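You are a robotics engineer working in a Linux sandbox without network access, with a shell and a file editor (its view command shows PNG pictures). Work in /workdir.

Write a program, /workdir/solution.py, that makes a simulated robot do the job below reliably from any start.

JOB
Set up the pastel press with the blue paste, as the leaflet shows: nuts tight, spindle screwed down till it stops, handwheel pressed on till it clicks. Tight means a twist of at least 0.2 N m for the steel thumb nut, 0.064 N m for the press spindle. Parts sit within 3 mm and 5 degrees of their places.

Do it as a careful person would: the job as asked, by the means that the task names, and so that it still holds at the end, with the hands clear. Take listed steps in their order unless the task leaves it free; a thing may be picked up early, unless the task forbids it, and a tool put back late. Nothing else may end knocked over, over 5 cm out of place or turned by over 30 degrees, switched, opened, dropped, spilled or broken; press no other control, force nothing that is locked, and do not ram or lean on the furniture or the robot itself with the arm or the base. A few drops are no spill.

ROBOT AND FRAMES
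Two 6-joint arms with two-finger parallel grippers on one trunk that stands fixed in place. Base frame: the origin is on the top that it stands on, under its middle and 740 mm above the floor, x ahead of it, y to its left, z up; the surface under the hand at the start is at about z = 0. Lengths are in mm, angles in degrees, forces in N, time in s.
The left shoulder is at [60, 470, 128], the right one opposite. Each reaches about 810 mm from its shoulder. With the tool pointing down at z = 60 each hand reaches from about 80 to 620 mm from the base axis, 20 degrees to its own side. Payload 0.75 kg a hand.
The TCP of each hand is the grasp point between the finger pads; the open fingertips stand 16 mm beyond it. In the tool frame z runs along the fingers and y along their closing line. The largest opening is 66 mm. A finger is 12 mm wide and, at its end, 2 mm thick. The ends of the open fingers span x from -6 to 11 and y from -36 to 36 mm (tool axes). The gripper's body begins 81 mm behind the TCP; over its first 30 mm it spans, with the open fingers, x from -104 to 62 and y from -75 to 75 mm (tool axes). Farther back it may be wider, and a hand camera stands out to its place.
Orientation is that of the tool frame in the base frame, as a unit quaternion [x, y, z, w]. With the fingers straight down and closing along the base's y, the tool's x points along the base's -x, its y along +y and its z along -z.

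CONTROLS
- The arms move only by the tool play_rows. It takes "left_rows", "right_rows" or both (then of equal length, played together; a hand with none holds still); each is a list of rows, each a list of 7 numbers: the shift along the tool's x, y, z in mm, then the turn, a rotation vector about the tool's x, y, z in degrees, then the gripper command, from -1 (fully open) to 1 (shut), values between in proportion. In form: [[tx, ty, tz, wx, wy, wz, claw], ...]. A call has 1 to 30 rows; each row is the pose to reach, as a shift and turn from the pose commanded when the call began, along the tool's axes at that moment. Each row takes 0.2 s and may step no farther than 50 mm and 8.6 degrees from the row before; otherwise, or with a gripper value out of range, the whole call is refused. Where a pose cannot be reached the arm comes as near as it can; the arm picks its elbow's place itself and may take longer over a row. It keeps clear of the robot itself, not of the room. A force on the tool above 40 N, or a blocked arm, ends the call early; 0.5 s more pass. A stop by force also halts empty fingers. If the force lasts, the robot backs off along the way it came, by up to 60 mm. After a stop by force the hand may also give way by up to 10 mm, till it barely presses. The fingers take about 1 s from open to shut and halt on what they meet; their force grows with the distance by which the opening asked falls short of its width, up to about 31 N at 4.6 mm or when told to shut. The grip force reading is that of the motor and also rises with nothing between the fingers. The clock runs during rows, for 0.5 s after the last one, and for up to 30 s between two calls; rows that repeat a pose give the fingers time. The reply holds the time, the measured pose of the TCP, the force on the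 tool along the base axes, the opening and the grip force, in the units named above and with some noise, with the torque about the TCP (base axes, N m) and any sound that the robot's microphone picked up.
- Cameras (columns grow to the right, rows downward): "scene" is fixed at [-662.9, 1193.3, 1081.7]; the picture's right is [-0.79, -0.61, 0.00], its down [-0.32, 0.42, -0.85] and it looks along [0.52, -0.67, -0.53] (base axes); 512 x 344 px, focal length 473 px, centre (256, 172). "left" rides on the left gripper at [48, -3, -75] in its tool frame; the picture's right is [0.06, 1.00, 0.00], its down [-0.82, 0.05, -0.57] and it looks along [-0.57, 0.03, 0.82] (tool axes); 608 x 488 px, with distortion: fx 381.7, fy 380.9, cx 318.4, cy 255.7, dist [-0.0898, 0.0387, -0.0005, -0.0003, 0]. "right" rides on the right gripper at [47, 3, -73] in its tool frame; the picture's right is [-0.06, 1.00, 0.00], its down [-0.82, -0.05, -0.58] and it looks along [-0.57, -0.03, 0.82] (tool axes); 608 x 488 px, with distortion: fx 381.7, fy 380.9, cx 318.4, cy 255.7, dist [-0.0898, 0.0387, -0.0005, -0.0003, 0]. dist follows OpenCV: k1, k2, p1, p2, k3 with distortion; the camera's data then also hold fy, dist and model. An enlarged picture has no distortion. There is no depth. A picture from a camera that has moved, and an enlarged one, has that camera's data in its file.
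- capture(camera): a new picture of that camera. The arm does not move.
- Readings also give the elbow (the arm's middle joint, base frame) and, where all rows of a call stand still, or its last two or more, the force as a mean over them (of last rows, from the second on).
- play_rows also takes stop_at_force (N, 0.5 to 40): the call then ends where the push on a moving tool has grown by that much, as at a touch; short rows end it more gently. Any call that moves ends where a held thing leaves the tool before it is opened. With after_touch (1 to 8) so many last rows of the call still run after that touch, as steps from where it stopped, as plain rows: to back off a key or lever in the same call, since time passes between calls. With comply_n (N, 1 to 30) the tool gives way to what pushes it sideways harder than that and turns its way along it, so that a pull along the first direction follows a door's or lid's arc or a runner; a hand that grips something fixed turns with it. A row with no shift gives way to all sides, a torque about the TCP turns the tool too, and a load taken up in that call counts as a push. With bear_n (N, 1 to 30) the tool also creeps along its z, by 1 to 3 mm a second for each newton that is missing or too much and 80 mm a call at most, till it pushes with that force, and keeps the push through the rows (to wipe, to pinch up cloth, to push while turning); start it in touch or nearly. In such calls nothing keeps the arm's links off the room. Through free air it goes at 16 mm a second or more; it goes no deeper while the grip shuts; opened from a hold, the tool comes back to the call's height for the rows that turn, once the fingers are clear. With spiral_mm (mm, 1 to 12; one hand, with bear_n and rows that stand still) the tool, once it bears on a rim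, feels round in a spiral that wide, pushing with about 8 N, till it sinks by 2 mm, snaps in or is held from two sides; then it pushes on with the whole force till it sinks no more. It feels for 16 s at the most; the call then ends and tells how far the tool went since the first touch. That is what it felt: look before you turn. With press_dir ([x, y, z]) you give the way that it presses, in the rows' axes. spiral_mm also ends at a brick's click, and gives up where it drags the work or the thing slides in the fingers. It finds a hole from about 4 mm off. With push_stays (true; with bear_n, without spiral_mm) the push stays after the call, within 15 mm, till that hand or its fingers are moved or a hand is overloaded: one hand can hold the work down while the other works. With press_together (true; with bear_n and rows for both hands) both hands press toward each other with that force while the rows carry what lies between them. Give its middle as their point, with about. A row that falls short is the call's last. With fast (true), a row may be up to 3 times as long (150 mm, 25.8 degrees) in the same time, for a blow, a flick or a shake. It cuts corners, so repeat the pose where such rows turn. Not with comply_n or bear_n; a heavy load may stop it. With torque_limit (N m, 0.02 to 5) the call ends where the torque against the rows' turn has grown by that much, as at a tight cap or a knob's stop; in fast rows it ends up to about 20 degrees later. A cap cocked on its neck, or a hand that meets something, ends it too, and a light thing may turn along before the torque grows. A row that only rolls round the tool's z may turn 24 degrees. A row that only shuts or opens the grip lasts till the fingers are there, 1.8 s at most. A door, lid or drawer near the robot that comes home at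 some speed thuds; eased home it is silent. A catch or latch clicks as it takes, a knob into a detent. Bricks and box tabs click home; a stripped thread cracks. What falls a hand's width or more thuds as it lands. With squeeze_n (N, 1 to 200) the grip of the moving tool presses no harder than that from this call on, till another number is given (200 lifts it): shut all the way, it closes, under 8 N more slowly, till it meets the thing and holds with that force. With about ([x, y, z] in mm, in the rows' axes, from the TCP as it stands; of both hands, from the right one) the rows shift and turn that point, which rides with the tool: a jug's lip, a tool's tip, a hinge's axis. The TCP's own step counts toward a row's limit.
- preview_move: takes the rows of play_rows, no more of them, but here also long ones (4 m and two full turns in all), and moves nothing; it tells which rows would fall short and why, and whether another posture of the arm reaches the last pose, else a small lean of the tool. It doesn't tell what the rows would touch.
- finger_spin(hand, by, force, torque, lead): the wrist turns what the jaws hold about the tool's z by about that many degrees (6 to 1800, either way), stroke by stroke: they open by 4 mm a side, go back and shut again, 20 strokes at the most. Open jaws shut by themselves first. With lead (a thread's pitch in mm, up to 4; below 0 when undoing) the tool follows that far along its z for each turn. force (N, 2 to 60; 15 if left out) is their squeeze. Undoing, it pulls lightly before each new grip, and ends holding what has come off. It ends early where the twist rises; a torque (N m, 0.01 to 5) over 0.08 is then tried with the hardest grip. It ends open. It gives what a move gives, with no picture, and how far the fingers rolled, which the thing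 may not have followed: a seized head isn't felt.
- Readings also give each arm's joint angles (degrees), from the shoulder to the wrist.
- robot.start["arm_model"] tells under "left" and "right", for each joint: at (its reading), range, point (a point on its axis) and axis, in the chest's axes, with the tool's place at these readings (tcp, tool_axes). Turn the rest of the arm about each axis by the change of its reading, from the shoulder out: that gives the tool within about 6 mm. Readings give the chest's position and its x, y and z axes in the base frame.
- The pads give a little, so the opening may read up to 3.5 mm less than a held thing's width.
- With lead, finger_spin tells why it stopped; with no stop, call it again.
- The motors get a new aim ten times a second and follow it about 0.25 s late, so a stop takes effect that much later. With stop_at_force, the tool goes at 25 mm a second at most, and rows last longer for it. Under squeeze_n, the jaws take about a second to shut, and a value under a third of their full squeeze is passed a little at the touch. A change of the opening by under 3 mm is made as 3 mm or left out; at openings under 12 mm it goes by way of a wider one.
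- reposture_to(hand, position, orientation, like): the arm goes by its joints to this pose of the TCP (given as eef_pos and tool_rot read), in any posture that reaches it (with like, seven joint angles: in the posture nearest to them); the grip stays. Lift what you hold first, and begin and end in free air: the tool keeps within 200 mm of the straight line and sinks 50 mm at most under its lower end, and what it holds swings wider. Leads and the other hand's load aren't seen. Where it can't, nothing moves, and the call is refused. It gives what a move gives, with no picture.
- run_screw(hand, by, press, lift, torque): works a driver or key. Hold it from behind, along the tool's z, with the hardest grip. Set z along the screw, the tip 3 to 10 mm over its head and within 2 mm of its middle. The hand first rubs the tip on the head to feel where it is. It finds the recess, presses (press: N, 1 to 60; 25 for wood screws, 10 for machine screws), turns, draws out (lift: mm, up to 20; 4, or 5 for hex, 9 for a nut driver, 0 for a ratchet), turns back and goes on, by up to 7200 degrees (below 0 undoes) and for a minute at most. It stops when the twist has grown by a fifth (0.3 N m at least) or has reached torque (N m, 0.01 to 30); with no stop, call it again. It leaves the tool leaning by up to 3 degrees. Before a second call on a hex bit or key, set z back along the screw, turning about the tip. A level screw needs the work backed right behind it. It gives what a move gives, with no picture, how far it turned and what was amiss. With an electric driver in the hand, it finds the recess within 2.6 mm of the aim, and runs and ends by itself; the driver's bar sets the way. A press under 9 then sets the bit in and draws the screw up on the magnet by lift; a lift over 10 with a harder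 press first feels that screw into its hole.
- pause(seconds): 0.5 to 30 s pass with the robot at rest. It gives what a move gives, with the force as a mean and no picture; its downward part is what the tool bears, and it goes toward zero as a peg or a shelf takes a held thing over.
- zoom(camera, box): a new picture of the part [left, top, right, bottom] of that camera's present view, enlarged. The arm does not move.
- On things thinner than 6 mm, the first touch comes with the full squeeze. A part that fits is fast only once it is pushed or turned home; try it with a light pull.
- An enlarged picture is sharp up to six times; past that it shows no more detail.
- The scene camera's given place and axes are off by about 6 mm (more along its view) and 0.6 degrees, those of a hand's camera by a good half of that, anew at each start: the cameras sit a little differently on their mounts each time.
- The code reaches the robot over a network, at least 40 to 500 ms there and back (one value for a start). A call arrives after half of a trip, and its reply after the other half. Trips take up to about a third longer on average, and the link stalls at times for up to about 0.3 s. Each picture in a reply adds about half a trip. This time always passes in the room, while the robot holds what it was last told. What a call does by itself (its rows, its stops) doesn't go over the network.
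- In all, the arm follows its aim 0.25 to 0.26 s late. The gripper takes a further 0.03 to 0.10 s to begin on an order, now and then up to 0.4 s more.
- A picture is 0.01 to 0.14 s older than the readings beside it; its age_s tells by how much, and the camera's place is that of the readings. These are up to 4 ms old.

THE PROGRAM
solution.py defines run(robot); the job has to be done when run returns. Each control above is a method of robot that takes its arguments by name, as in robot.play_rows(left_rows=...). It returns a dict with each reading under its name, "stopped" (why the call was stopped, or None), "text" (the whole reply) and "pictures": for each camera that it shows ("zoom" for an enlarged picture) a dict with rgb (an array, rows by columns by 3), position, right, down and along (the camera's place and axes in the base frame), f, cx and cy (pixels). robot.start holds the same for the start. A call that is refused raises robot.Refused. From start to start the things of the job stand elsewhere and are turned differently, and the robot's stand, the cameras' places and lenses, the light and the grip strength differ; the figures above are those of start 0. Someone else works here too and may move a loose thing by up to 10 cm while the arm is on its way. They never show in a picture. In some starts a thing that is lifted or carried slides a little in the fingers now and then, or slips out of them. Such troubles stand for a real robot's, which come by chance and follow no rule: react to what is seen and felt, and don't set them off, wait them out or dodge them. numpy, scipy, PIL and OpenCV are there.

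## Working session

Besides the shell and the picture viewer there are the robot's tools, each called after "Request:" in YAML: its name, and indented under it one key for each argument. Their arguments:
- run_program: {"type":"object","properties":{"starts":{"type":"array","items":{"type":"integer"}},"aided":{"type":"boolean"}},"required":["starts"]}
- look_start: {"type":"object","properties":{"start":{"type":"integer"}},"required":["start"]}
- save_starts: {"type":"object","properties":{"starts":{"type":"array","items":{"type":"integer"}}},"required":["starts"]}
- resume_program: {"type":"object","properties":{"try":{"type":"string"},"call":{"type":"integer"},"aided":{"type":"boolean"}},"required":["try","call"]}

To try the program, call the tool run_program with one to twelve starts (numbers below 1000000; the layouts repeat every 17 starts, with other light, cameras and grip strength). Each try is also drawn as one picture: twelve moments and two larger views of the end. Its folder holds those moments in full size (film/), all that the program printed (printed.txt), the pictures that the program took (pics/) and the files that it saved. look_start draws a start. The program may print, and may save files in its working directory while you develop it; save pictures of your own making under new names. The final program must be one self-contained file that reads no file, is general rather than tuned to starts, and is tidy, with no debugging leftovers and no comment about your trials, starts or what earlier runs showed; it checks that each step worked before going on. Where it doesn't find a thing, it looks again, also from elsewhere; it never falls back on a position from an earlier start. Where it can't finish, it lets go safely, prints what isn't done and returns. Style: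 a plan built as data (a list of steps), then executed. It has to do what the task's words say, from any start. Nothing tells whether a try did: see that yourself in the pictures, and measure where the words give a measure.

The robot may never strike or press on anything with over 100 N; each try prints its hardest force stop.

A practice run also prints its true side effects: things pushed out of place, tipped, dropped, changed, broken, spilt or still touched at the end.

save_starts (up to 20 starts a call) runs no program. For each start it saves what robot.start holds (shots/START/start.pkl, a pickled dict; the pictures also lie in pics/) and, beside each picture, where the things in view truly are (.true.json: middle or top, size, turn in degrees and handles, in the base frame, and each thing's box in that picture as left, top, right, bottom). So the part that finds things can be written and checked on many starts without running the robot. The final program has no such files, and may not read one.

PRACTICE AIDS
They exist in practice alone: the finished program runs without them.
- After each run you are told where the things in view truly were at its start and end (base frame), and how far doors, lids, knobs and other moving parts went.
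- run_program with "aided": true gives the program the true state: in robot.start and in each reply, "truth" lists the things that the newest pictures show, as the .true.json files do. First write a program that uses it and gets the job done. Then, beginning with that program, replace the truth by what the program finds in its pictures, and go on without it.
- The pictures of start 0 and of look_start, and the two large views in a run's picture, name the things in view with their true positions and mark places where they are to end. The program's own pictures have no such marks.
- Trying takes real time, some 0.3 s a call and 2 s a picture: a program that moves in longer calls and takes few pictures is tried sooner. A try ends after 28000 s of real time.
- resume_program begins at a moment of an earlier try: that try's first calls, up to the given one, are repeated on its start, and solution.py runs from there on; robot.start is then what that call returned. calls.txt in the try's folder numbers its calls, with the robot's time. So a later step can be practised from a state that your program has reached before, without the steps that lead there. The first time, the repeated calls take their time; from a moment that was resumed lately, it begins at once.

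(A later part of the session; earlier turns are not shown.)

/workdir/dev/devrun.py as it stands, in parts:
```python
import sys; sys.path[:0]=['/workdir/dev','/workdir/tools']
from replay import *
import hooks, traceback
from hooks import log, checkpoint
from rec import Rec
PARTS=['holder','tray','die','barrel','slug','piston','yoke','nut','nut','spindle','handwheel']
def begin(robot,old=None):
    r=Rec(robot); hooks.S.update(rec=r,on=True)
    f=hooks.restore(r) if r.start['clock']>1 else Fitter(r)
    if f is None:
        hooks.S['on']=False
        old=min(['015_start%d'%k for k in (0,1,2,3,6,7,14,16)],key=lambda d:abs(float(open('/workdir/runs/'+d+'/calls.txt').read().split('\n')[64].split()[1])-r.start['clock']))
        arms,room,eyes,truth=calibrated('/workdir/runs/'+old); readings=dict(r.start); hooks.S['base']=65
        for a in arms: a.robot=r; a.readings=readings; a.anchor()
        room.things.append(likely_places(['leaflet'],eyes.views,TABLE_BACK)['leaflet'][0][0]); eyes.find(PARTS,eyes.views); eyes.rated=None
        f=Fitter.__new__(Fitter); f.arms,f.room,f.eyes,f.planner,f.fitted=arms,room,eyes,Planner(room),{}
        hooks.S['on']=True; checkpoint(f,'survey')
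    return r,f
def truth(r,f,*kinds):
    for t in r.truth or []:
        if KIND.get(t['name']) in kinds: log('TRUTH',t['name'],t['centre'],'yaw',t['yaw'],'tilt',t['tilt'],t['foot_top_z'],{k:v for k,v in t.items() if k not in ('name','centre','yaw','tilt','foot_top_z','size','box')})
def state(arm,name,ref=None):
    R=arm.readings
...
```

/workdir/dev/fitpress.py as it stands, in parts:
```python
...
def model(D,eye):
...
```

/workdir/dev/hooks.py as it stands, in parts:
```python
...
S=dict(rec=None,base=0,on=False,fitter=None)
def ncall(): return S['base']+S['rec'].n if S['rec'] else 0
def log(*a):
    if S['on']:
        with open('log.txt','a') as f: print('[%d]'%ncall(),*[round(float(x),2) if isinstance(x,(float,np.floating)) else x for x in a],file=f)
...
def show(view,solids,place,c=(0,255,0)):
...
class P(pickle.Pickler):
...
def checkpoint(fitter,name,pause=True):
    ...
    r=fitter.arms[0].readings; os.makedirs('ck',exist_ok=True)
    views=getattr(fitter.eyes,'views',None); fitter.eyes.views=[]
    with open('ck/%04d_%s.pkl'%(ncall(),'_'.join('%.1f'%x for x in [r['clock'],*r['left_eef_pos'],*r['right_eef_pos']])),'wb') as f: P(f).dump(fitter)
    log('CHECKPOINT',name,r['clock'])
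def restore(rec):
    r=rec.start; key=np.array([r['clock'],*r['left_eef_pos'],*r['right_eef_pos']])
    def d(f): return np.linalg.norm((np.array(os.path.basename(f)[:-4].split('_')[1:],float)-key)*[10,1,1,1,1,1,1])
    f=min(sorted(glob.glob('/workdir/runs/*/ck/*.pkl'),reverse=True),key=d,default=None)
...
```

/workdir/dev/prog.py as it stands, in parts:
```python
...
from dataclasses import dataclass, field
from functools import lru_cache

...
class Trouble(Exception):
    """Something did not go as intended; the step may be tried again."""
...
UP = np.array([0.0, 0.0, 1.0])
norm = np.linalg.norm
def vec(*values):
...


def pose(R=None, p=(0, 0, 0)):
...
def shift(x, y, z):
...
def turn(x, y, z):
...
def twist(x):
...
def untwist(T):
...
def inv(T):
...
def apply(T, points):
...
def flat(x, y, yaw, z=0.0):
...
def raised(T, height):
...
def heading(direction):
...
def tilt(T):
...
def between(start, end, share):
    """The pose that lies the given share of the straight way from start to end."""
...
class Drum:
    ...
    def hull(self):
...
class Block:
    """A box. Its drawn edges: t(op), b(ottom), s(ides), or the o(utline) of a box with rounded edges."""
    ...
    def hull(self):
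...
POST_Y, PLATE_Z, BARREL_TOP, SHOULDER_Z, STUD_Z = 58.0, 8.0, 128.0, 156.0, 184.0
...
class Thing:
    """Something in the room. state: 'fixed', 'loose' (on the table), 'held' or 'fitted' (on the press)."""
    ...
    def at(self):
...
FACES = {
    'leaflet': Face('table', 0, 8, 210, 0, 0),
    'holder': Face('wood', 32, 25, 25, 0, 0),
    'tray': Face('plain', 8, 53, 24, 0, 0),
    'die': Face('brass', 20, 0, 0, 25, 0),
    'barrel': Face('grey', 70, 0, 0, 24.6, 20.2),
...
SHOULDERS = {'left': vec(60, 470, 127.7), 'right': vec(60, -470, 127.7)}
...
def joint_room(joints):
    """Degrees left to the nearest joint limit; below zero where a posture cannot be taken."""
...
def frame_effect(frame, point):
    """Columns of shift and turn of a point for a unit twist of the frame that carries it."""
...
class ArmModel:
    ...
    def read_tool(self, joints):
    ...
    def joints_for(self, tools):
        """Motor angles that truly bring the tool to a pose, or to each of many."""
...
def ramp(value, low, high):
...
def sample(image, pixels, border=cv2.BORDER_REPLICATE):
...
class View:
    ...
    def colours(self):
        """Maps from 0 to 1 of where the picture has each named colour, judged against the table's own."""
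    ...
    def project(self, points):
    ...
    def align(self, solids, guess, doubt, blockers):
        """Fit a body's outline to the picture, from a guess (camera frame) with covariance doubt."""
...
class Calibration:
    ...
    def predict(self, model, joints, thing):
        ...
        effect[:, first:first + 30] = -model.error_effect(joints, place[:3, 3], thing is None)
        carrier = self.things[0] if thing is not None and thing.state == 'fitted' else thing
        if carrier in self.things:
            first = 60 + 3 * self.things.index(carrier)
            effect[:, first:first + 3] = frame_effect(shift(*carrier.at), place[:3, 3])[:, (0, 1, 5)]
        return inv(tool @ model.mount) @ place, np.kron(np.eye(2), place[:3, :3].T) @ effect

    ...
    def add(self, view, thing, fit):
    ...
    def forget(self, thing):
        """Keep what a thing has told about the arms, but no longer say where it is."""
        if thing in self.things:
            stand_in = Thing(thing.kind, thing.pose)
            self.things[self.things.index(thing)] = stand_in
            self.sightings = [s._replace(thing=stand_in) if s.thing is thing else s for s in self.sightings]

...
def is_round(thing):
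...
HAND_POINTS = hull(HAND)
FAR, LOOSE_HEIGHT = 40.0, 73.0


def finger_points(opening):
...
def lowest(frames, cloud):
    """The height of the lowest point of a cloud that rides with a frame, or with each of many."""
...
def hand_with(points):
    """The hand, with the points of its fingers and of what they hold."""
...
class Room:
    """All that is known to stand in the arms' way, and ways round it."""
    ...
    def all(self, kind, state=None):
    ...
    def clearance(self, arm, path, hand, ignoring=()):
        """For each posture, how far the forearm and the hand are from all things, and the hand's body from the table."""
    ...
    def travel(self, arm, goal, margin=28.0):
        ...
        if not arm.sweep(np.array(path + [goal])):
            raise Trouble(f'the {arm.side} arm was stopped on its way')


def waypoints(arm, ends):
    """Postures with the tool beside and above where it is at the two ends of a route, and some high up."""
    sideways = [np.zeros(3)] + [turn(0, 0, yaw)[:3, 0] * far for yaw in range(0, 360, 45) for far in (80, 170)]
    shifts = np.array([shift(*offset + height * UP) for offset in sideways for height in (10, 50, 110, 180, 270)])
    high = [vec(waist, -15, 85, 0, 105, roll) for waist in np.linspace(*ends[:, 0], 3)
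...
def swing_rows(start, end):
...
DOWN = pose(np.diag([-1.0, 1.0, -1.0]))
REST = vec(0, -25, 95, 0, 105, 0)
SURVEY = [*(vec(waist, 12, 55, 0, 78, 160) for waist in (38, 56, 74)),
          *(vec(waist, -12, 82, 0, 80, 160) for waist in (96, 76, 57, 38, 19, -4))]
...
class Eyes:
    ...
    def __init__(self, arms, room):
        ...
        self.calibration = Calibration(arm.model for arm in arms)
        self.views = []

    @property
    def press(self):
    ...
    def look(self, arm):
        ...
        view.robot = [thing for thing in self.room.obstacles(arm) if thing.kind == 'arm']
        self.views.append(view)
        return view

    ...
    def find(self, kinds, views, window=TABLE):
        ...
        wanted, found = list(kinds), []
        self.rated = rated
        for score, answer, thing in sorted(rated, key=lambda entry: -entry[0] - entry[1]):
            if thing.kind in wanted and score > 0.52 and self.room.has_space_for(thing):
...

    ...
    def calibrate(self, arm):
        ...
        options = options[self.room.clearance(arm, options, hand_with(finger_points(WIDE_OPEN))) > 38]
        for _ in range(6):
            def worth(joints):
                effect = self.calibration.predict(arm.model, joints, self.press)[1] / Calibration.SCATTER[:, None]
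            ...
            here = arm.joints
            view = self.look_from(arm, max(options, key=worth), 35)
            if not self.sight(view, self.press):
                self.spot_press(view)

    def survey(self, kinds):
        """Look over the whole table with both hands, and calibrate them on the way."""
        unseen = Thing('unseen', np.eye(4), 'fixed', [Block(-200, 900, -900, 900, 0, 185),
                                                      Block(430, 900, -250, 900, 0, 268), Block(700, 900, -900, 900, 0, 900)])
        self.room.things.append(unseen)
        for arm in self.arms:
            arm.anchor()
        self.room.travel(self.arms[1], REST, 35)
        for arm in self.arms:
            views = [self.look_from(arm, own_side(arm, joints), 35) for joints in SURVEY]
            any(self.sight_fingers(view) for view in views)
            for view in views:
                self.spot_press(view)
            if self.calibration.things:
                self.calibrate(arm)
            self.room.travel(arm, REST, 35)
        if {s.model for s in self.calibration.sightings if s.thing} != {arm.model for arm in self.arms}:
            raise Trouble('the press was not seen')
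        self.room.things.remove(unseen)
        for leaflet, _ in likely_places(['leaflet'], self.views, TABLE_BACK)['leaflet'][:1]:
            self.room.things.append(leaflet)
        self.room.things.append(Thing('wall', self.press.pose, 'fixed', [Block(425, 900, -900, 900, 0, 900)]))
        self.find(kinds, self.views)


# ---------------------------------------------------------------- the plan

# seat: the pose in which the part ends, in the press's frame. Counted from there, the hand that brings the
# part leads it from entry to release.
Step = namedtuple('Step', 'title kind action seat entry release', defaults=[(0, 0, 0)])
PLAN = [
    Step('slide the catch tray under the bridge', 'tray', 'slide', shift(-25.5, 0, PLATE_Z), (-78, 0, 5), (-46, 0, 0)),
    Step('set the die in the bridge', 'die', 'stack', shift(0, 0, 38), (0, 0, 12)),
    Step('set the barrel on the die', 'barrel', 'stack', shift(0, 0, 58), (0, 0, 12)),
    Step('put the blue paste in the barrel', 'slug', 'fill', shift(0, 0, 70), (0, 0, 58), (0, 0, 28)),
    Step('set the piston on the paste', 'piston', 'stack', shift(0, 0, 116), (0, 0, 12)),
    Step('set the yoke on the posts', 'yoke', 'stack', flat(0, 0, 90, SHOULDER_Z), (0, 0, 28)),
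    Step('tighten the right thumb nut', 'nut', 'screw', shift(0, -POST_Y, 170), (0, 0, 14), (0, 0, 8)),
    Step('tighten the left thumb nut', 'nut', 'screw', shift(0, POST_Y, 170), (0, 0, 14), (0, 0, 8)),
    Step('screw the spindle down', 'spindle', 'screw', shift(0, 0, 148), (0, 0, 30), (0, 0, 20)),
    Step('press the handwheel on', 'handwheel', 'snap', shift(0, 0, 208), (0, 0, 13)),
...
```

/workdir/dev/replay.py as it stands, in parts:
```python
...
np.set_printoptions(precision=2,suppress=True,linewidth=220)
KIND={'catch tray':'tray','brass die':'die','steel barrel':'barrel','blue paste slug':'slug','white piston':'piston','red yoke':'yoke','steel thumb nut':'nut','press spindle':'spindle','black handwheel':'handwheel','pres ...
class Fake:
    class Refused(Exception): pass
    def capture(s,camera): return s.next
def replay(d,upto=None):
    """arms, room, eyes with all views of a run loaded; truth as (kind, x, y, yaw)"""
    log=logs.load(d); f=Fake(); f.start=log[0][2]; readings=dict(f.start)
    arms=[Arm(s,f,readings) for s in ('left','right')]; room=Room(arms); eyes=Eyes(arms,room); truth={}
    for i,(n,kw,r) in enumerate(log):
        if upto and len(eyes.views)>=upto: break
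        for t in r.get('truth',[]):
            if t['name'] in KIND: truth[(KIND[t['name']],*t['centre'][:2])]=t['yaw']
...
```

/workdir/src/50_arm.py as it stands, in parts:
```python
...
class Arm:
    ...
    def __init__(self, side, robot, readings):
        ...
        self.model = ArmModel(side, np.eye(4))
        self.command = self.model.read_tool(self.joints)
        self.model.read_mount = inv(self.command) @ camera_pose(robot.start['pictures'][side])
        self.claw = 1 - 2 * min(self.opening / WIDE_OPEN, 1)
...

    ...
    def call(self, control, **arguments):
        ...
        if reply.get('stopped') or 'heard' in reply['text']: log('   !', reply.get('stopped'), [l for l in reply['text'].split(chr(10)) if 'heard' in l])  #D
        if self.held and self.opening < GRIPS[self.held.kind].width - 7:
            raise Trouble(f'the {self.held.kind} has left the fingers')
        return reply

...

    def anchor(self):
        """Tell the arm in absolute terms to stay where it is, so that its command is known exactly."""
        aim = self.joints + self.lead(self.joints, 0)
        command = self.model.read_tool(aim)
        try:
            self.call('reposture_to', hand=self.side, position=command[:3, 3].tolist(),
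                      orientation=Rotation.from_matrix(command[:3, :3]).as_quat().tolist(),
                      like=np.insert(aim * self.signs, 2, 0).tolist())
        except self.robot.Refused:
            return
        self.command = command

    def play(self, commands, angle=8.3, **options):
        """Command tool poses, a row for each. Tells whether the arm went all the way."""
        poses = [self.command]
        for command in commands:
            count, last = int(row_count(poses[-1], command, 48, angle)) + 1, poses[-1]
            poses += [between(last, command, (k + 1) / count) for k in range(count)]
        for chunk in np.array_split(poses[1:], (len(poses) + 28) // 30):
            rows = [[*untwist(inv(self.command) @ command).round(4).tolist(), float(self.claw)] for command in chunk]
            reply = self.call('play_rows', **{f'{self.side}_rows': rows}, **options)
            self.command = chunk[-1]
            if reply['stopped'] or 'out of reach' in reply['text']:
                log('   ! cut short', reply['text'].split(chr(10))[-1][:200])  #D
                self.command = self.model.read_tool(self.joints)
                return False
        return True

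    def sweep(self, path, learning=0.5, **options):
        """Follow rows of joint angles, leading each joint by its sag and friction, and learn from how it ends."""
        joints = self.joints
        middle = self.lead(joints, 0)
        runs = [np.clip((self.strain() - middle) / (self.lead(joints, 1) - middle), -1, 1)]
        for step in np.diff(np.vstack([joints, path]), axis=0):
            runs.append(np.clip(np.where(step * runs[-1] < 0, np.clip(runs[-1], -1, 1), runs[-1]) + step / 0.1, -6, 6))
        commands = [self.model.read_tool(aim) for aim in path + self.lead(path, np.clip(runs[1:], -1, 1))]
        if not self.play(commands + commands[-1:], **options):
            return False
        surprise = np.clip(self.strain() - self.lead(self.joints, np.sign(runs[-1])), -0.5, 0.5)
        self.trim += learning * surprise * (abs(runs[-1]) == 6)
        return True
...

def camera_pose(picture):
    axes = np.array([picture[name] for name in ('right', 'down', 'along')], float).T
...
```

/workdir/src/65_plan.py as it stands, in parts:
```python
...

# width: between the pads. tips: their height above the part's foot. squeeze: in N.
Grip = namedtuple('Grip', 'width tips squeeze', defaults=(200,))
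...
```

```bash
cd /workdir && python3 - <<'EOF'
s=open('src/50_arm.py').read()
a=s.index('    def anchor('); b=s.index('def camera_pose(')
s=s[:a]+'''    def anchor(self):
        """Tell the arm in absolute terms to stay where it is, so that its command is known exactly."""
        aim = self.joints + self.lead(self.joints, 0)
        command = self.model.read_tool(aim)
        try:
            self.call('reposture_to', hand=self.side, position=command[:3, 3].tolist(),
                      orientation=Rotation.from_matrix(command[:3, :3]).as_quat().tolist(),
                      like=np.insert(aim * self.signs, 2, 0).tolist())
        except self.robot.Refused:
            log('   ! anchor refused')  #D
            return
        self.command, self.anchored = command, True

    def play(self, commands, angle=8.3, **options):
        """Command tool poses, a row for each. Tells whether the arm went all the way."""
        poses = [self.command]
        for command in commands:
            count, last = int(row_count(poses[-1], command, 48, angle)) + 1, poses[-1]
            poses += [between(last, command, (k + 1) / count) for k in range(count)]
        for chunk in np.array_split(poses[1:], (len(poses) + 28) // 30):
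            rows = [[*untwist(inv(self.command) @ command).round(4).tolist(), float(self.claw)] for command in chunk]
            reply = self.call('play_rows', **{f'{self.side}_rows': rows}, **options)
            if reply['stopped'] or 'out of reach' in reply['text']:
                log('   ! cut short', reply['text'].split(chr(10))[-1][:200])  #D
                self.command, self.anchored = self.model.read_tool(self.joints), False
                self.check_load()
                return False
            self.command = chunk[-1]
            self.check_load()
        return True

    def has_load(self):
        return self.held is not None and self.opening > GRIPS[self.held.kind].width - 7

    def check_load(self):
        if self.held and not self.has_load():
            raise Trouble(f'the {self.held.kind} has left the fingers')

    def sweep(self, path, learning=0.7, **options):
        """Follow rows of joint angles, leading each joint by its sag and friction, and learn from how it ends."""
        if not self.anchored:
            self.anchor()
        joints = self.joints
        middle = self.lead(joints, 0)
        runs = [np.clip((self.strain() - middle) / (self.lead(joints, 1) - middle), -1, 1)]
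        for step in np.diff(np.vstack([joints, path]), axis=0):
            runs.append(np.clip(np.where(step * runs[-1] < 0, np.clip(runs[-1], -1, 1), runs[-1]) + step / 0.1, -6, 6))
        commands = [self.model.read_tool(aim) for aim in path + self.lead(path, np.clip(runs[1:], -1, 1))]
        if not self.play(commands + commands[-1:], **options):
            return False
        surprise = np.clip(self.strain() - self.lead(self.joints, np.sign(runs[-1])), -0.5, 0.5)
        self.trim += learning * surprise * (abs(runs[-1]) == 6)
        return True

    def line(self, *targets, step=12.0):
        """Move the tool straight to each pose in turn, by about step mm a row."""
        tools = [self.tool]
        for target in targets:
            start = tools[-1]
            tools += [between(start, target, share) for share in eased(int(row_count(start, target, step) + 2.5))]
        if not self.sweep(self.model.joints_for(tools[1:])):
            raise Trouble(f'the {self.side} hand was stopped on its way')

    def glide(self, *offsets, step=3.0):
        """Shift the command by each offset in turn. Rows that do not turn are followed most repeatably."""
        commands = [self.command]
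        for offset in offsets:
            commands += [shift(*offset * share) @ commands[-1] for share in eased(int(norm(offset) / step + 1.5))]
        return self.play(commands[1:])

    def first_in_reach(self, tools):
        in_reach = joint_room(self.model.joints_for(tools)) > 3
        return tools[np.argmax(in_reach) if in_reach.any() else -1]

    def drawn_back(self, tool, most):
        """A pose as far back along the fingers as the arm can go, up to so many mm."""
        return self.first_in_reach([tool @ shift(0, 0, -back) for back in range(most, 15, -5)])

    def run_up(self, tool):
        """A pose from which coming down to the given one takes up the joints' slack."""
        outward, sideways = turn(0, 0, self.model.joints_for(tool)[0])[:3, :2].T
        return self.first_in_reach([shift(*height * UP + 5 * sideways - inward * outward) @ tool
                                    for height in (30, 15, 5) for inward in (0, 8, 16, 24)])

    def come_down_to(self, tool):
        self.line(self.run_up(tool), tool)

    def settle(self, goal, point, within):
        """Bring a point of the tool within so many mm of a goal, each time coming down in just the same way."""
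        run_up = (self.run_up(self.tool) - self.tool)[:3, 3]
        for attempt in range(8):
            miss = goal - apply(self.tool, point)
            log('   settle', -miss)  #D
            if norm(miss[:2]) < within * (1 + 0.15 * attempt) and -4 < miss[2] < 2:
                return
            if not self.glide(miss + run_up, -run_up, step=10):
                break
        raise Trouble(f'the {self.side} arm does not come to rest where it should')

    def lower(self, height, force=4.5):
        """Go straight down to a height, or till something bears the tool. Gives what is left of the way."""
        force += max(self.reading('force')[2], 1.5)
        for _ in range(14):
            gap = self.tool[2, 3] - height
            log('   lower', gap, self.tool[:2, 3], self.reading('force'))  #D
            if gap < 0.9 or self.reading('force')[2] > force or not self.glide(-UP * np.clip(gap, 1.5, 7)):
                break
        return self.tool[2, 3] - height

    def swivel(self, start, pivot, angle, sink, pace, **options):
        """Set the jaws, then turn clockwise about an upright axis while sinking, by pace degrees a row."""
        if tilt(start) > 179:
            shares = np.r_[0, eased(int(abs(angle) / pace + 2.3))]
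            return self.play([self.command @ twist(vec(0, 0, sink, 0, 0, angle) * s) for s in shares], 24, **options)
        self.play([self.command])
        shares = eased(int(abs(angle) / min(pace, 7.5) + 2.3))
        return self.sweep(self.model.joints_for([screwed(start, pivot, angle * s, sink * s) for s in shares]), 0,
                          **options)

    def set_jaws(self, opening):
        """Choose the opening that the jaws take during the next move."""
        self.claw = 1 - 2 * np.clip(opening / WIDE_OPEN, 0, 1)

    def jaws(self, opening, **options):
        self.set_jaws(opening)
        self.play([self.command], **options)


def screwed(T, pivot, angle, sink):
    """A pose turned clockwise about the upright through a point, and lowered."""
    return shift(*pivot - sink * UP) @ turn(0, 0, -angle) @ shift(*-pivot) @ T


'''+s[b:]
s=s.replace('''        if self.held and self.opening < GRIPS[self.held.kind].width - 7:
            raise Trouble(f'the {self.held.kind} has left the fingers')
        return reply''','        return reply')
s=s.replace("        self.command = self.model.read_tool(self.joints)\n        self.model.read_mount","        self.command, self.anchored = self.model.read_tool(self.joints), False\n        self.model.read_mount")
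open('src/50_arm.py','w').write(s)

s=open('src/40_calib.py').read()
s=s.replace('''        carrier = self.things[0] if thing is not None and thing.state == 'fitted' else thing
        if carrier in self.things:
            first = 60 + 3 * self.things.index(carrier)
            effect[:, first:first + 3] = frame_effect(shift(*carrier.at), place[:3, 3])[:, (0, 1, 5)]
''','''        if thing in self.things:
            first = 60 + 3 * self.things.index(thing)
            effect[:, first:first + 3] = np.eye(6)[:, (0, 1, 5)]
''')
open('src/40_calib.py','w').write(s)

s=open('src/55_room.py').read()
s=s.replace('''FAR, LOOSE_HEIGHT = 40.0, 73.0
''','''FAR, LOOSE_HEIGHT = 40.0, 73.0
REST = vec(0, -25, 95, 0, 105, 0)
''')
s=s.replace('''            raise Trouble(f'the {arm.side} arm was stopped on its way')
''','''            raise Trouble(f'the {arm.side} arm was stopped on its way')

    def park(self, but=None):
        for arm in self.arms:
            if arm is not but and abs(arm.joints - REST).max() > 8:
                self.travel(arm, REST)
''')
open('src/55_room.py','w').write(s)

s=open('src/60_eyes.py').read()
s=s.replace("REST = vec(0, -25, 95, 0, 105, 0)\n","")
s=s.replace("        self.views = []\n","        self.last_seen = {}\n        self.chance = np.random.default_rng(0)\n")
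s=s.replace("        self.views.append(view)\n","")
s=s.replace("        self.rated = rated\n","        log('rated', [(t.kind, round(float(sc), 2), round(float(an), 2), t.at[:2].round().tolist()) for sc, an, t in rated])  #D\n")
a=s.index('    def survey(')
s=s[:a]+'''    def survey(self, kinds):
        """Look over the whole table with both hands, and calibrate them on the way."""
        unseen = Thing('unseen', np.eye(4), 'fixed', [Block(-200, 900, -900, 900, 0, 185),
                                                      Block(430, 900, -250, 900, 0, 268), Block(700, 900, -900, 900, 0, 900)])
        self.room.things.append(unseen)
        self.room.travel(self.arms[1], REST, 35)
        all_views = []
        for arm in self.arms:
            views = [self.look_from(arm, own_side(arm, joints), 35) for joints in SURVEY]
            any(self.sight_fingers(view) for view in views)
            for view in views:
                self.spot_press(view)
            all_views += views + (self.calibrate(arm) if self.calibration.things else [])
            self.room.travel(arm, REST, 35)
        if {s.model for s in self.calibration.sightings if s.thing} != {arm.model for arm in self.arms}:
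            raise Trouble('the press was not seen')
        self.room.things.remove(unseen)
        for leaflet, _ in likely_places(['leaflet'], all_views, TABLE_BACK)['leaflet'][:1]:
            self.room.things.append(leaflet)
        self.room.things.append(Thing('wall', self.press.pose, 'fixed', [Block(425, 900, -900, 900, 0, 900)]))
        self.find(kinds, all_views)

    def lose(self, thing):
        """Note that a thing is no longer where it was."""
        self.calibration.forget(thing)
        self.room.things.remove(thing)
        self.last_seen[thing.kind], thing.state = thing.at * (1, 1, 0), 'lost'

    def look_at(self, spot, distance):
        """A view of a spot, from a posture that is soon reached but not always the same one; None if there is none."""
        for arm in sorted(self.arms, key=lambda arm: norm(spot - SHOULDERS[arm.side]) + 0.3 * norm(spot - arm.tool[:3, 3])):
            options = self.viewpoints(arm, spot, distance)
            options = options[self.room.clearance(arm, options, hand_with(finger_points(WIDE_OPEN)), self.arms) > 30]
            if len(options):
                here = arm.joints
                self.room.park(but=arm)
                arm.set_jaws(WIDE_OPEN)
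                return self.look_from(arm, min(options, key=lambda j: swing_rows(here, j) + self.chance.uniform(0, 12)))
        return None

    def search(self, kind):
        """Look for a thing round where it was last seen, and from there on all over the table."""
        near = self.last_seen.get(kind, self.press.at)
        grid = [vec(x, y, 0) for x in np.arange(TABLE[0][0] + 110, TABLE[0][1], 200)
                for y in np.arange(TABLE[1][0] + 100, TABLE[1][1], 220)]
        views = []
        for spot in [near, near] + sorted(grid, key=lambda spot: norm(spot - near)):
            view = self.look_at(spot, 330)
            views = views[-3:] + [view] * (view is not None)
            if len(views) > 1 and view and self.find([kind], views, np.add.outer(spot[:2], (-240, 240))):
                return
        raise Trouble(f'no {kind} is to be seen')


'''
s=s.replace('''        for _ in range(6):
            def worth''','''        views = []
        for _ in range(6):
            def worth''').replace('''            view = self.look_from(arm, max(options, key=worth), 35)
            if not self.sight(view, self.press):
                self.spot_press(view)
''','''            views.append(self.look_from(arm, max(options, key=worth), 35))
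            if not self.sight(views[-1], self.press):
                self.spot_press(views[-1])
        return views
''')
open('src/60_eyes.py','w').write(s)

s=open('src/65_plan.py').read()
a=s.index('# seat:'); b=s.index('# width:')
s=s[:a]+'''# seat: the pose in which the part ends, in the press's frame; onto: the thing that centres it there. Counted from
# the seat, the hand leads the part from entry to release. actions: the methods of Fitter that do the step.
Step = namedtuple('Step', 'title kind onto seat entry release actions', defaults=[(0, 0, 0), ('deliver',)])
PLAN = [
    Step('slide the catch tray under the bridge', 'tray', 'press', shift(-25.5, 0, 8),
         entry=(-78, 0, 3), release=(-46, 0, 0), actions=('deliver', 'slide_home')),
    Step('set the die in the bridge', 'die', 'press', shift(0, 0, 38), entry=(0, 0, 12)),
    Step('set the barrel on the die', 'barrel', 'die', shift(0, 0, 58), entry=(0, 0, 12)),
    Step('put the blue paste in the barrel', 'slug', 'barrel', shift(0, 0, 70), entry=(0, 0, 58), release=(0, 0, 28)),
    Step('set the piston on the paste', 'piston', 'barrel', shift(0, 0, 116), entry=(0, 0, 12)),
    Step('set the yoke on the posts', 'yoke', 'press', flat(0, 0, 90, SHOULDER_Z), entry=(0, 0, 28)),
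    Step('tighten the right thumb nut', 'nut', 'press', shift(0, -POST_Y, 170),
         entry=(0, 0, 14), release=(0, 0, 7.7), actions=('deliver', 'screw_down')),
    Step('tighten the left thumb nut', 'nut', 'press', shift(0, POST_Y, 170),
         entry=(0, 0, 14), release=(0, 0, 7.7), actions=('deliver', 'screw_down')),
    Step('screw the spindle down till it stops', 'spindle', 'yoke', shift(0, 0, 149),
         entry=(0, 0, 29), release=(0, 0, 10.5), actions=('deliver', 'screw_down')),
    Step('press the handwheel on till it clicks', 'handwheel', 'spindle', shift(0, 0, 210),
         entry=(0, 0, 12), release=(0, 0, 1.5), actions=('deliver', 'press_home')),
]

'''+s[b:]
open('src/65_plan.py','w').write(s)
EOF
cat > src/70_reach.py <<'EOF'
# ---------------------------------------------------------------- choosing hand and grip

PAD, FINGERTIP = vec(1, 0, 10), vec(3.7, 0, 16.3)
LEANS = (0, 10, -10, 20, -20, 32, -32, 45, -45, 58, -58)
Way = namedtuple('Way', 'cost place', defaults=(np.inf, None))
Move = namedtuple('Move', 'cost arm hold start end', defaults=(np.inf, None, None, None, None))
Stroke = namedtuple('Stroke', 'cost arm grasp angle', defaults=(np.inf, None, None, 0))


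def holds(kind, along=0.0):
    """The ways to hold a part so far along it, each as a cost and the part's pose in the tool's frame."""
    for lean in LEANS:
        tool = shift(along, 0, 0) @ turn(0, lean, 0) @ DOWN @ shift(*-PAD)
        yield 0.5 * abs(lean), inv(raised(tool, GRIPS[kind].tips - lowest(tool, finger_points(0))))


def alike(thing, place):
    """All the poses in which a thing fills the same space as at the given one."""
    return np.array([place @ turn(0, 0, yaw) for yaw in range(0, 360, 12 if is_round(thing) else 180)])


def approach_opening(kind):
    return min(GRIPS[kind].width + 16, WIDE_OPEN)


def release_opening(kind):
    return GRIPS[kind].width + 9


class Planner:
    """Chooses the hand, the hold and the turn of a part with which both ends of a move are within easy reach."""

    def __init__(self, room):
        self.room = room

    def easiest(self, arm, thing, places, paths, fingers):
        """The best of several poses of a thing, given for each the poses that the tool has to pass."""
        joints = arm.model.joints_for(np.stack(paths, 1))
        slack = joint_room(joints).min(1)
        costs = 40 * ramp(slack, 16, 0) ** 2 + abs(joints[:, 0, 3:] - (0, 75, 0)) @ (0.04, 0.04, 0.01)
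        costs[(slack < 2) | (np.ptp(joints, axis=1).max(1) > 70) | (lowest(paths[0], fingers) < 1.5)] = np.inf
        best, hand = Way(), hand_with(fingers)
        for index in np.argsort(costs):
            if costs[index] >= best.cost:
                break
            gap = self.room.clearance(arm, joints[index], hand, (thing, *self.room.arms)).min()
            cost = costs[index] + 70 * ramp(gap, 18, 0) ** 2
            if gap > 2 and cost < best.cost:
                best = Way(cost, places[index])
        return best

    def on_table(self, arm, thing, hold, place):
        """The easiest way to take a thing from a place, or to leave it there."""
        places = alike(thing, place)
        tools = places @ inv(hold)
        paths = [raised(tools, up) @ shift(0, 0, -back) for up, back in ((0, 0), (20, 0), (50, 0), (25, 45), (0, 90))]
        return self.easiest(arm, thing, places, paths, finger_points(approach_opening(thing.kind)))

    def on_press(self, arm, thing, hold, step):
        """The easiest way to lead a part to its seat."""
        press = self.room.all('press')[0].pose
        places = alike(thing, press @ step.seat)
        paths = [shift(*press[:3, :3] @ offset) @ places @ inv(hold)
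                 for offset in (step.release, np.add(step.release, step.entry) / 2, step.entry + 20 * UP)]
        fingers = finger_points(release_opening(thing.kind))
        return self.easiest(arm, thing, places, paths + [paths[0] @ shift(0, 0, -35)], fingers[fingers[:, 2] < 5])

    def best_move(self, thing, finish, choice, limit=np.inf):
        """The best move of a thing, with a choice of holds, to where finish(arm, thing, hold) finds a way."""
        best = Move(limit)
        for cost, hold in choice:
            for arm in self.room.arms:
                end = finish(arm, thing, hold) if cost < best.cost else Way()
                begin = self.on_table(arm, thing, hold, thing.pose) if cost + end.cost < best.cost else Way()
                if cost + begin.cost + end.cost < best.cost:
                    best = Move(cost + begin.cost + end.cost, arm, hold, begin.place, end.place)
        return best

    def best_stroke(self, thing, step):
        """The arm, first grasp and angle of the strokes that screw a part down soonest."""
        best, fingers = Stroke(), finger_points(approach_opening(thing.kind))
        hand = hand_with(fingers[fingers[:, 2] < 5])
        for cost, hold in holds(thing.kind):
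            grasps = np.array([turn(0, 0, -yaw) @ inv(hold) for yaw in range(0, 720, 10)])
            for arm in self.room.arms * (cost < best.cost):
                low, high = (arm.model.joints_for(raised(thing.pose, up) @ grasps)
                             for up in (step.seat[2, 3] - thing.at[2], 22))
                free = (joint_room(low) > 8) & (joint_room(high) > 3)
                free[free] = self.room.clearance(arm, low[free], hand, (thing, *self.room.arms)) > 5
                length = 0
                for i in range(1, len(grasps)):
                    length = length + 1 if free[i - 1:i + 1].all() and abs(low[i] - low[i - 1]).max() < 25 else 0
                    if length >= 5 and cost + 400 / length < best.cost:
                        best = Stroke(cost + 400 / length, arm, grasps[i - length], 10 * length)
        return best

    def best_push(self, thing):
        """The arm and grasp with which the shut fingers bear most squarely on top of a part."""
        moves = []
        for lean in LEANS[:7]:
            hold = inv(shift(0, 0, thing.top - thing.at[2]) @ turn(0, lean, 0) @ DOWN @ shift(*-FINGERTIP))
            places = alike(thing, thing.pose)
            for arm in self.room.arms:
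                way = self.easiest(arm, thing, places, [raised(places, up) @ inv(hold) for up in (0, 30)],
                                   finger_points(0))
                moves.append(Move(abs(lean) + way.cost + norm(arm.tool[:3, 3] - thing.at) / 60, arm, hold, way.place))
        return min(moves, key=lambda move: move.cost)


EOF
cat > src/80_work.py <<'EOF'
# ---------------------------------------------------------------- doing the work

ATTEMPTS = 8


class Fitter:
    """Carries out the steps of the plan."""

    def __init__(self, robot):
        readings = dict(robot.start)
        self.arms = [Arm(side, robot, readings) for side in ('left', 'right')]
        self.room = Room(self.arms)
        self.eyes = Eyes(self.arms, self.room)
        self.planner = Planner(self.room)
        self.part = None

    def carry_out(self, step):
        """Do a step's actions in turn. One that fails is tried again, and so are all if the part is off the press."""
        done, self.part = 0, None
        for _ in range(ATTEMPTS):
            try:
                for action in step.actions[done:]:
                    log('ACTION', action, step.kind, self.arms[0].readings['clock'])  #D
                    getattr(self, action)(step)
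                    done += 1
                return
            except Trouble as trouble:
                log('TROUBLE', trouble)  #D
                print(f'While trying to {step.title}: {trouble}.')
                self.back_off()
                done = done if self.part and self.part.state == 'fitted' else 0
        raise Trouble(f'it was not possible to {step.title}')

    def back_off(self):
        """After trouble: note what has been dropped, and lift each working hand clear."""
        for arm in self.arms:
            if arm.held and not arm.has_load():
                arm.held.pose = arm.tool @ arm.hold
                self.eyes.lose(arm.held)
                arm.held = None
            if not arm.held and arm.claw == 1:
                arm.jaws(arm.opening + 10)
            if abs(arm.joints - REST).max() > 8:
                arm.sweep(np.linspace(arm.joints, arm.model.joints_for(arm.run_up(arm.tool)), 6)[1:])

    # ---- handling

    def confirm(self, arm, thing):
        """Look at a thing again and learn where just it is."""
        if not self.eyes.sight(self.eyes.look(arm), thing, 0.5):
            self.eyes.lose(thing)
            raise Trouble(f'the {thing.kind} is not where it was')

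    def reach(self, arm, thing, grasp):
        """Bring the open fingers round a thing, looking at it on the way; grasp is the tool's pose in its frame."""
        points = hull(thing.solids)
        widest = apply(thing.pose, points[abs(apply(inv(grasp), points)[:, 1]) > GRIPS[thing.kind].width / 2 - 3])
        above = widest[:, 2].max() - lowest(thing.pose @ grasp, finger_points(0)) + 5
        self.room.park(but=arm)
        arm.set_jaws(approach_opening(thing.kind))
        self.room.travel(arm, arm.model.joints_for(arm.drawn_back(thing.pose @ grasp, 90)))
        self.confirm(arm, thing)
        arm.come_down_to(raised(thing.pose @ grasp, above))
        self.confirm(arm, thing)
        arm.settle(apply(raised(thing.pose @ grasp, above), PAD), PAD, 1.0)
        if arm.lower((thing.pose @ grasp)[2, 3]) > 3.5:
            raise Trouble(f'the fingers do not get round the {thing.kind}')

    def grip(self, move, thing):
        """Take hold of a thing as a move asks."""
        arm, grip, grasp = move.arm, GRIPS[thing.kind], inv(thing.pose) @ move.start @ inv(move.hold)
        log('GRIP', thing.kind, arm.side, 'cost', move.cost, 'lean', 180 - tilt(move.hold), thing.at)  #D
        self.reach(arm, thing, grasp)
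        miss = apply(inv(arm.tool) @ thing.pose @ grasp, PAD) - PAD
        arm.jaws(0, squeeze_n=grip.squeeze)
        log('gripped', miss, arm.opening, arm.reading('finger_force'), arm.reading('force'))  #D
        if abs(arm.opening + 1 - grip.width) > 3:
            raise Trouble(f'the {thing.kind} was not gripped')
        self.eyes.calibration.forget(thing)
        arm.held, arm.hold, thing.state = thing, shift(*miss * (1, 0, 1)) @ move.hold, 'held'

    def let_go(self, arm, thing):
        """Open the fingers and draw them back."""
        arm.held = None
        arm.jaws(max(release_opening(thing.kind), arm.opening))
        arm.line(arm.drawn_back(arm.tool, 45), step=8)

    def check(self, arm, thing):
        """See that a part is where it was meant to be left."""
        view = self.eyes.look(arm)
        guess, doubt = inv(view.camera) @ thing.pose, vec(1.5, 1.5, 2, 1, 1, 0 if is_round(thing) else 2)
        fit = view.align(thing.solids, guess, np.diag(doubt ** 2), self.eyes.blockers(view, thing))
        miss = untwist(inv(guess) @ fit.pose)
        log('check', thing.kind, fit.score, fit.count, miss); show(view, thing.solids, fit.pose); log(None, thing, self.eyes.press)  #D
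        if fit.count < 25:
            top = view.project(apply(inv(view.camera), [[(*thing.at[:2], thing.top)]]))
            if sample(view.colours[FACES[thing.kind].colour], top).mean() > 0.5:
                return
        elif fit.score > 0.45 and norm(miss[:3]) < 3 and norm(miss[3:]) < 4:
            self.eyes.calibration.add(view, thing, fit)
            return
        raise Trouble(f'the {thing.kind} does not sit as it should')

    # ---- the actions that the plan names

    def deliver(self, step):
        """Bring the step's part to the press and leave it at its release."""
        arm = next((arm for arm in self.arms if arm.held), None) or self.fetch(step)
        self.part, press = arm.held, self.eyes.press
        seat = self.hover(arm, step)
        release = shift(*press.pose[:3, :3] @ step.release) @ seat
        if step.entry[:2] != step.release[:2]:
            arm.line(raised(release, step.entry[2] + 3) @ inv(arm.hold), step=6)
        gap = arm.lower((release @ inv(arm.hold))[2, 3])
        log('lowered', gap, untwist(arm.tool @ arm.hold @ inv(release) @ shift(*release[:3, 3])) - np.r_[release[:3, 3], 0, 0, 0])  #D
        if gap > 3:
            arm.line(raised(arm.tool, step.entry[2] - step.release[2]), step=5)
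            raise Trouble(f'the {step.kind} does not go in')
        self.part.pose, self.part.state = release if step.actions[1:] else seat, 'fitted'
        self.let_go(arm, self.part)
        self.check(arm, self.part)

    def fetch(self, step):
        """Pick up a part for a step, so that it can be led to its seat. Gives the arm that holds it."""
        if not self.room.all(step.kind, 'loose'):
            self.eyes.search(step.kind)
        finish = partial(self.planner.on_press, step=step)
        move, thing = min(((self.planner.best_move(thing, finish, holds(step.kind)), thing)
                           for thing in self.room.all(step.kind, 'loose')), key=lambda entry: entry[0].cost)
        if move.arm is None:
            raise Trouble(f'the {step.kind} is out of reach')
        self.grip(move, thing)
        move.arm.line(raised(move.arm.tool, 35), step=10)
        return move.arm

    def hover(self, arm, step):
        """Carry the held part to just above its entry. Gives its pose in the seat."""
        press, base = self.eyes.press, self.room.all(step.onto)[0]
        way = self.planner.on_press(arm, arm.held, arm.hold, step)
        if way.place is None:
            raise Trouble(f'the {step.kind} cannot be fitted as it is held')
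        seat = inv(press.pose) @ way.place
        above = shift(*step.entry + 3 * UP) @ seat
        self.room.travel(arm, arm.model.joints_for(arm.run_up(press.pose @ above @ inv(arm.hold))))
        for _ in range(5):
            view = self.eyes.look(arm)
            self.eyes.sight_held(view, arm)
            for thing in dict.fromkeys([press, base]):
                self.eyes.sight(view, thing)
            centred = pose(press.pose[:3, :3], base.at * (1, 1, 0))
            miss = untwist(inv(centred @ above) @ arm.tool @ arm.hold)
            log('hover', miss); log(None, Thing(step.kind, arm.tool @ arm.hold), press)  #D
            if norm(miss[:2]) < 0.9 and -2.5 < miss[2] < 6 and norm(miss[3:]) < 1.2:
                return centred @ seat
            if norm(miss[:3]) > 5 or norm(miss[3:]) > 0.8:
                arm.come_down_to(centred @ above @ inv(arm.hold))
            arm.settle((centred @ above)[:3, 3], arm.hold[:3, 3], 0.5)
        raise Trouble(f'the {step.kind} cannot be lined up')

    def slide_home(self, step):
        """Take the part by its outer end and slide it along the press's plate, up to its stop."""
        part, press = self.part, self.eyes.press
        move = self.planner.best_move(part, partial(self.planner.on_table, place=raised(press.pose @ step.seat, 1.5)),
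                                      [*holds(step.kind, 44), *holds(step.kind, -44)])
        if move.arm is None:
            raise Trouble(f'the end of the {step.kind} is out of reach')
        arm, seat, forward = move.arm, inv(press.pose) @ move.end, press.pose[:3, 0]
        self.grip(move, part)
        arm.line(press.pose @ shift(-3, 0, 0) @ seat @ inv(arm.hold), step=6)
        free = arm.reading('force') @ forward
        for _ in range(6):
            log('   slide', (inv(press.pose) @ arm.tool @ arm.hold - seat)[:3, 3], arm.reading('force'))  #D
            if arm.reading('force') @ forward < free - 5 or not arm.glide(2.5 * forward):
                break
        part.pose, part.state = press.pose @ step.seat, 'fitted'
        self.let_go(arm, part)
        self.check(arm, part)

    def screw_down(self, step):
        """Turn the part stroke by stroke till its twist rises, the last turn slowly, and then make it tight."""
        part, thread = self.part, THREADS[step.kind]
        stroke = self.planner.best_stroke(part, step)
        if stroke.arm is None:
            raise Trouble(f'no hand can turn the {step.kind}')
        log('STROKE', stroke.arm.side, stroke.angle, 180 - tilt(stroke.grasp))  #D
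        self.reach(stroke.arm, part, stroke.grasp)
        self.eyes.calibration.forget(part)
        left = 360 * (part.at[2] - step.seat[2, 3]) / thread.pitch
        while True:
            angle, pace = (min(stroke.angle, left - 140), 22) if left > 200 else (min(stroke.angle, 150), 6)
            if self.turn_once(stroke, angle, np.clip(left, 0, angle) * thread.pitch / 360, pace, 0.1):
                break
            left -= angle
            if left < -540:
                raise Trouble(f'the {step.kind} turns without getting tight')
        log('run down, left', left)  #D
        if not any(self.turn_once(stroke, 45, 0, 3, torque) for torque in np.linspace(thread.aim, 1.1 * thread.tight, 4)):
            raise Trouble(f'the {step.kind} is not tight yet')
        part.pose = raised(part.pose, step.seat[2, 3] - part.at[2])
        self.let_go(stroke.arm, part)
        self.check(stroke.arm, part)

    def turn_once(self, stroke, angle, sink, pace, torque):
        """Grip the part, turn it, let go and turn back. Tells whether its twist rose to the torque."""
        arm, part, start = stroke.arm, self.part, self.part.pose @ stroke.grasp
        arm.lower(start[2, 3] + 1)
        arm.set_jaws(0)
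        arm.swivel(start, part.at, angle, sink, pace, torque_limit=float(torque), squeeze_n=200)
        stop, gripped = arm.readings['stopped'] or '', abs(arm.opening + 1 - GRIPS[part.kind].width) < 3
        turned = (heading(start[:, 1]) - heading(arm.tool[:, 1]) + 10) % 360 - 10 if stop else angle
        log('   turn', angle, turned, torque, arm.opening, arm.reading('wrist_torque'), arm.reading('force'), apply(arm.tool, PAD * (0, 0, 1)) - apply(start, PAD * (0, 0, 1)))  #D
        part.pose = raised(part.pose, -sink * turned / angle)
        arm.set_jaws(GRIPS[part.kind].width + 12)
        if stop:
            arm.play([arm.command])
            arm.anchor()
        if not gripped or stop and 'torque' not in stop:
            raise Trouble(f'the fingers came off the {part.kind}')
        arm.swivel(screwed(part.pose @ stroke.grasp, part.at, turned, 0), part.at, -turned, 0, 22)
        return bool(stop)

    def press_home(self, step):
        """Bear on the middle of the part with the shut fingers till it is heard to snap."""
        part, move = self.part, self.planner.best_push(self.part)
        if move.start is None:
            raise Trouble(f'no hand can press on the {step.kind}')
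        arm, touch = move.arm, move.start @ inv(move.hold)
        log('PUSH', arm.side, move.cost, 180 - tilt(touch))  #D
        self.room.park(but=arm)
        self.room.travel(arm, arm.model.joints_for(arm.run_up(raised(touch, 8))))
        arm.jaws(0, squeeze_n=200)
        arm.come_down_to(raised(touch, 6))
        arm.settle(apply(raised(touch, 6), FINGERTIP), FINGERTIP, 1.0)
        for _ in range(16):
            if not arm.glide(-5 * UP) or 'snap' in arm.readings['text'] or norm(arm.reading('force')) > 36:
                break
            log('   push', arm.tool[:3, 3] - touch[:3, 3], arm.reading('force'))  #D
        clicked = 'snap' in arm.readings['text']
        arm.line(arm.run_up(touch), step=6)
        if not clicked:
            raise Trouble(f'the {step.kind} did not click')
        self.eyes.calibration.forget(part)
        part.pose = raised(part.pose, step.seat[2, 3] - part.at[2])
        arm.jaws(WIDE_OPEN)
        self.check(arm, part)


def run(robot):
    fitter, to_do = Fitter(robot), list(PLAN)
    try:
        fitter.eyes.survey(['holder'] + [step.kind for step in PLAN])
        while to_do:
            fitter.carry_out(to_do[0])
            print(f'Done: {to_do.pop(0).title}.')
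    except (Trouble, robot.Refused) as trouble:
        print(f'Stopped because {trouble}. Not done: {"; ".join(step.title for step in to_do)}.')
    fitter.room.park()
EOF
sed -i 's/from functools import lru_cache/from functools import lru_cache, partial/' src/00_head.py
python3 - <<'EOF'
s=open('/workdir/dev/hooks.py').read()
s=s.replace('''def log(*a):
''','''KIND={'catch tray':'tray','brass die':'die','steel barrel':'barrel','blue paste slug':'slug','white piston':'piston','red yoke':'yoke','steel thumb nut':'nut','press spindle':'spindle','black handwheel':'handwheel','press leaflet':'leaflet'}
def log(*a):
    if a and a[0] is None:
        import prog
        th,press=a[1:]; T=[t for t in (S['rec'] and S['rec'].truth or []) if KIND.get(t['name'])==th.kind]
        if not T: return
        true=np.array([round((press.at[0]-10)/50)*50+10,round(press.at[1]/50)*50,0])
        h=prog.hull(th.solids); P=prog.shift(*true)@prog.inv(press.pose)@th.pose; mid=prog.apply(P,(0,0,h[:,2].max()/2))
        t=min(T,key=lambda t:np.linalg.norm(mid-t['centre']))
        a=('   TRUTH',th.kind,'true-believed',t['centre']-mid,'at',t['centre']-true,'yaw',t['yaw'],'tilt',t['tilt'],'believed tilt',prog.tilt(P))
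''',1)
s=s.replace("    views=getattr(fitter.eyes,'views',None); fitter.eyes.views=[]\n","")
s=s.replace("*[10,1,1,1,1,1,1]","*[2,1,1,1,1,1,1]")
open('/workdir/dev/hooks.py','w').write(s)
open('/workdir/dev/devrun.py','w').write('''import sys; sys.path[:0]=['/workdir/dev','/workdir/tools']
from prog import *
import prog, hooks, traceback, shutil
from hooks import log, checkpoint
from rec import Rec
def full(robot,upto=99,before=None):
    shutil.copy('/workdir/dev/prog.py','prog_used.txt')
    r=Rec(robot); hooks.S.update(rec=r,on=True)
    try:
        if r.start['clock']>1:
            f=hooks.restore(r)
            for a in f.arms: a.anchored=False
        else:
            f=Fitter(r); f.next=0
            f.eyes.survey(['holder']+[s.kind for s in PLAN]); checkpoint(f,'survey')
        if before: before(f)
        while f.next<min(upto,len(PLAN)):
            f.carry_out(PLAN[f.next]); f.next+=1; checkpoint(f,'done %d %s'%(f.next,PLAN[f.next-1].kind))
        f.room.park(); log('FINISHED',f.arms[0].readings['clock'])
    except Exception: log('FAILED',traceback.format_exc())
    finally: r.save()
''')
EOF
sh tools/build.sh
cat > solution.py <<'EOF'
import sys; sys.path.insert(0,'/workdir/dev')
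from devrun import full
def run(robot): full(robot)
EOF
cp solution.py tmp/sol_dev.py
cat > tmp/t9.py <<'EOF'
import sys; sys.path.insert(0,'dev')
from world import *
import prog
class A(Arm):
    joints=property(lambda s:s.q); opening=property(lambda s:s.w)
for k in map(int,sys.argv[1:]):
    arms,room=world(k); pl=Planner(room); out=[]; t0=time.time()
    for a in arms: a.__class__=A; a.q=REST; a.w=66
    d=lambda m:'--' if m.arm is None else '%s%d c%d'%(m.arm.side[0],round(180-tilt(m.hold))*np.sign(m.hold[0,2]),m.cost)
    for st in PLAN:
        c=room.all(st.kind,'loose'); P=room.all('press')[0].pose
        m,th=min(((pl.best_move(th,partial(pl.on_press,step=st),holds(st.kind)),th) for th in c),key=lambda e:e[0].cost)
        out.append(' '+st.kind[:3]+':'+d(m))
        th.pose,th.state=P@shift(*st.release)@st.seat,'fitted'
        if 'slide_home' in st.actions: out.append('/'+d(pl.best_move(th,partial(pl.on_table,place=raised(P@st.seat,1.5)),[*holds('tray',44),*holds('tray',-44)])))
        if 'screw_down' in st.actions: s=pl.best_stroke(th,st); out.append('/--' if s.arm is None else '/%s%d:%d'%(s.arm.side[0],round(180-tilt(s.grasp)),s.angle))
        if 'press_home' in st.actions: out.append('/'+d(pl.best_push(th)))
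        th.pose=P@st.seat
    print(k,PRESS[k],''.join(out),'%.1fs'%(time.time()-t0))
EOF
python3 tmp/t9.py 0 1 2 5 6 7 8 11 12 14 15
```

```text
Traceback (most recent call last):
  File "/workdir/tmp/t9.py", line 16, in <module>
    if 'screw_down' in st.actions: s=pl.best_stroke(th,st); out.append('/--' if s.arm is None else '/%s%d:%d'%(s.arm.side[0],round(180-tilt(s.grasp)),s.angle))
                                     ~~~~~~~~~~~~~~^^^^^^^
  File "/workdir/dev/prog.py", line 1454, in best_stroke
    free[free] = self.room.clearance(arm, low[free], hand, (thing, *self.room.arms)) > 5
                 ~~~~~~~~~~~~~~~~~~~^^^^^^^^^^^^^^^^^^^^^^^^^^^^^^^^^^^^^^^^^^^^^^^^
  File "/workdir/dev/prog.py", line 996, in clearance
    return np.min([hand.distances(things, frames[:, 5]), FOREARM_CLOUD.distances(things, frames[:, 2]),
                   ~~~~~~~~~~~~~~^^^^^^^^^^^^^^^^^^^^^^
  File "/workdir/dev/prog.py", line 945, in distances
    rough = distances(things, middles.reshape(-1, 3)).reshape(len(frames), -1)
ValueError: cannot reshape array of size 0 into shape (0,newaxis)
```

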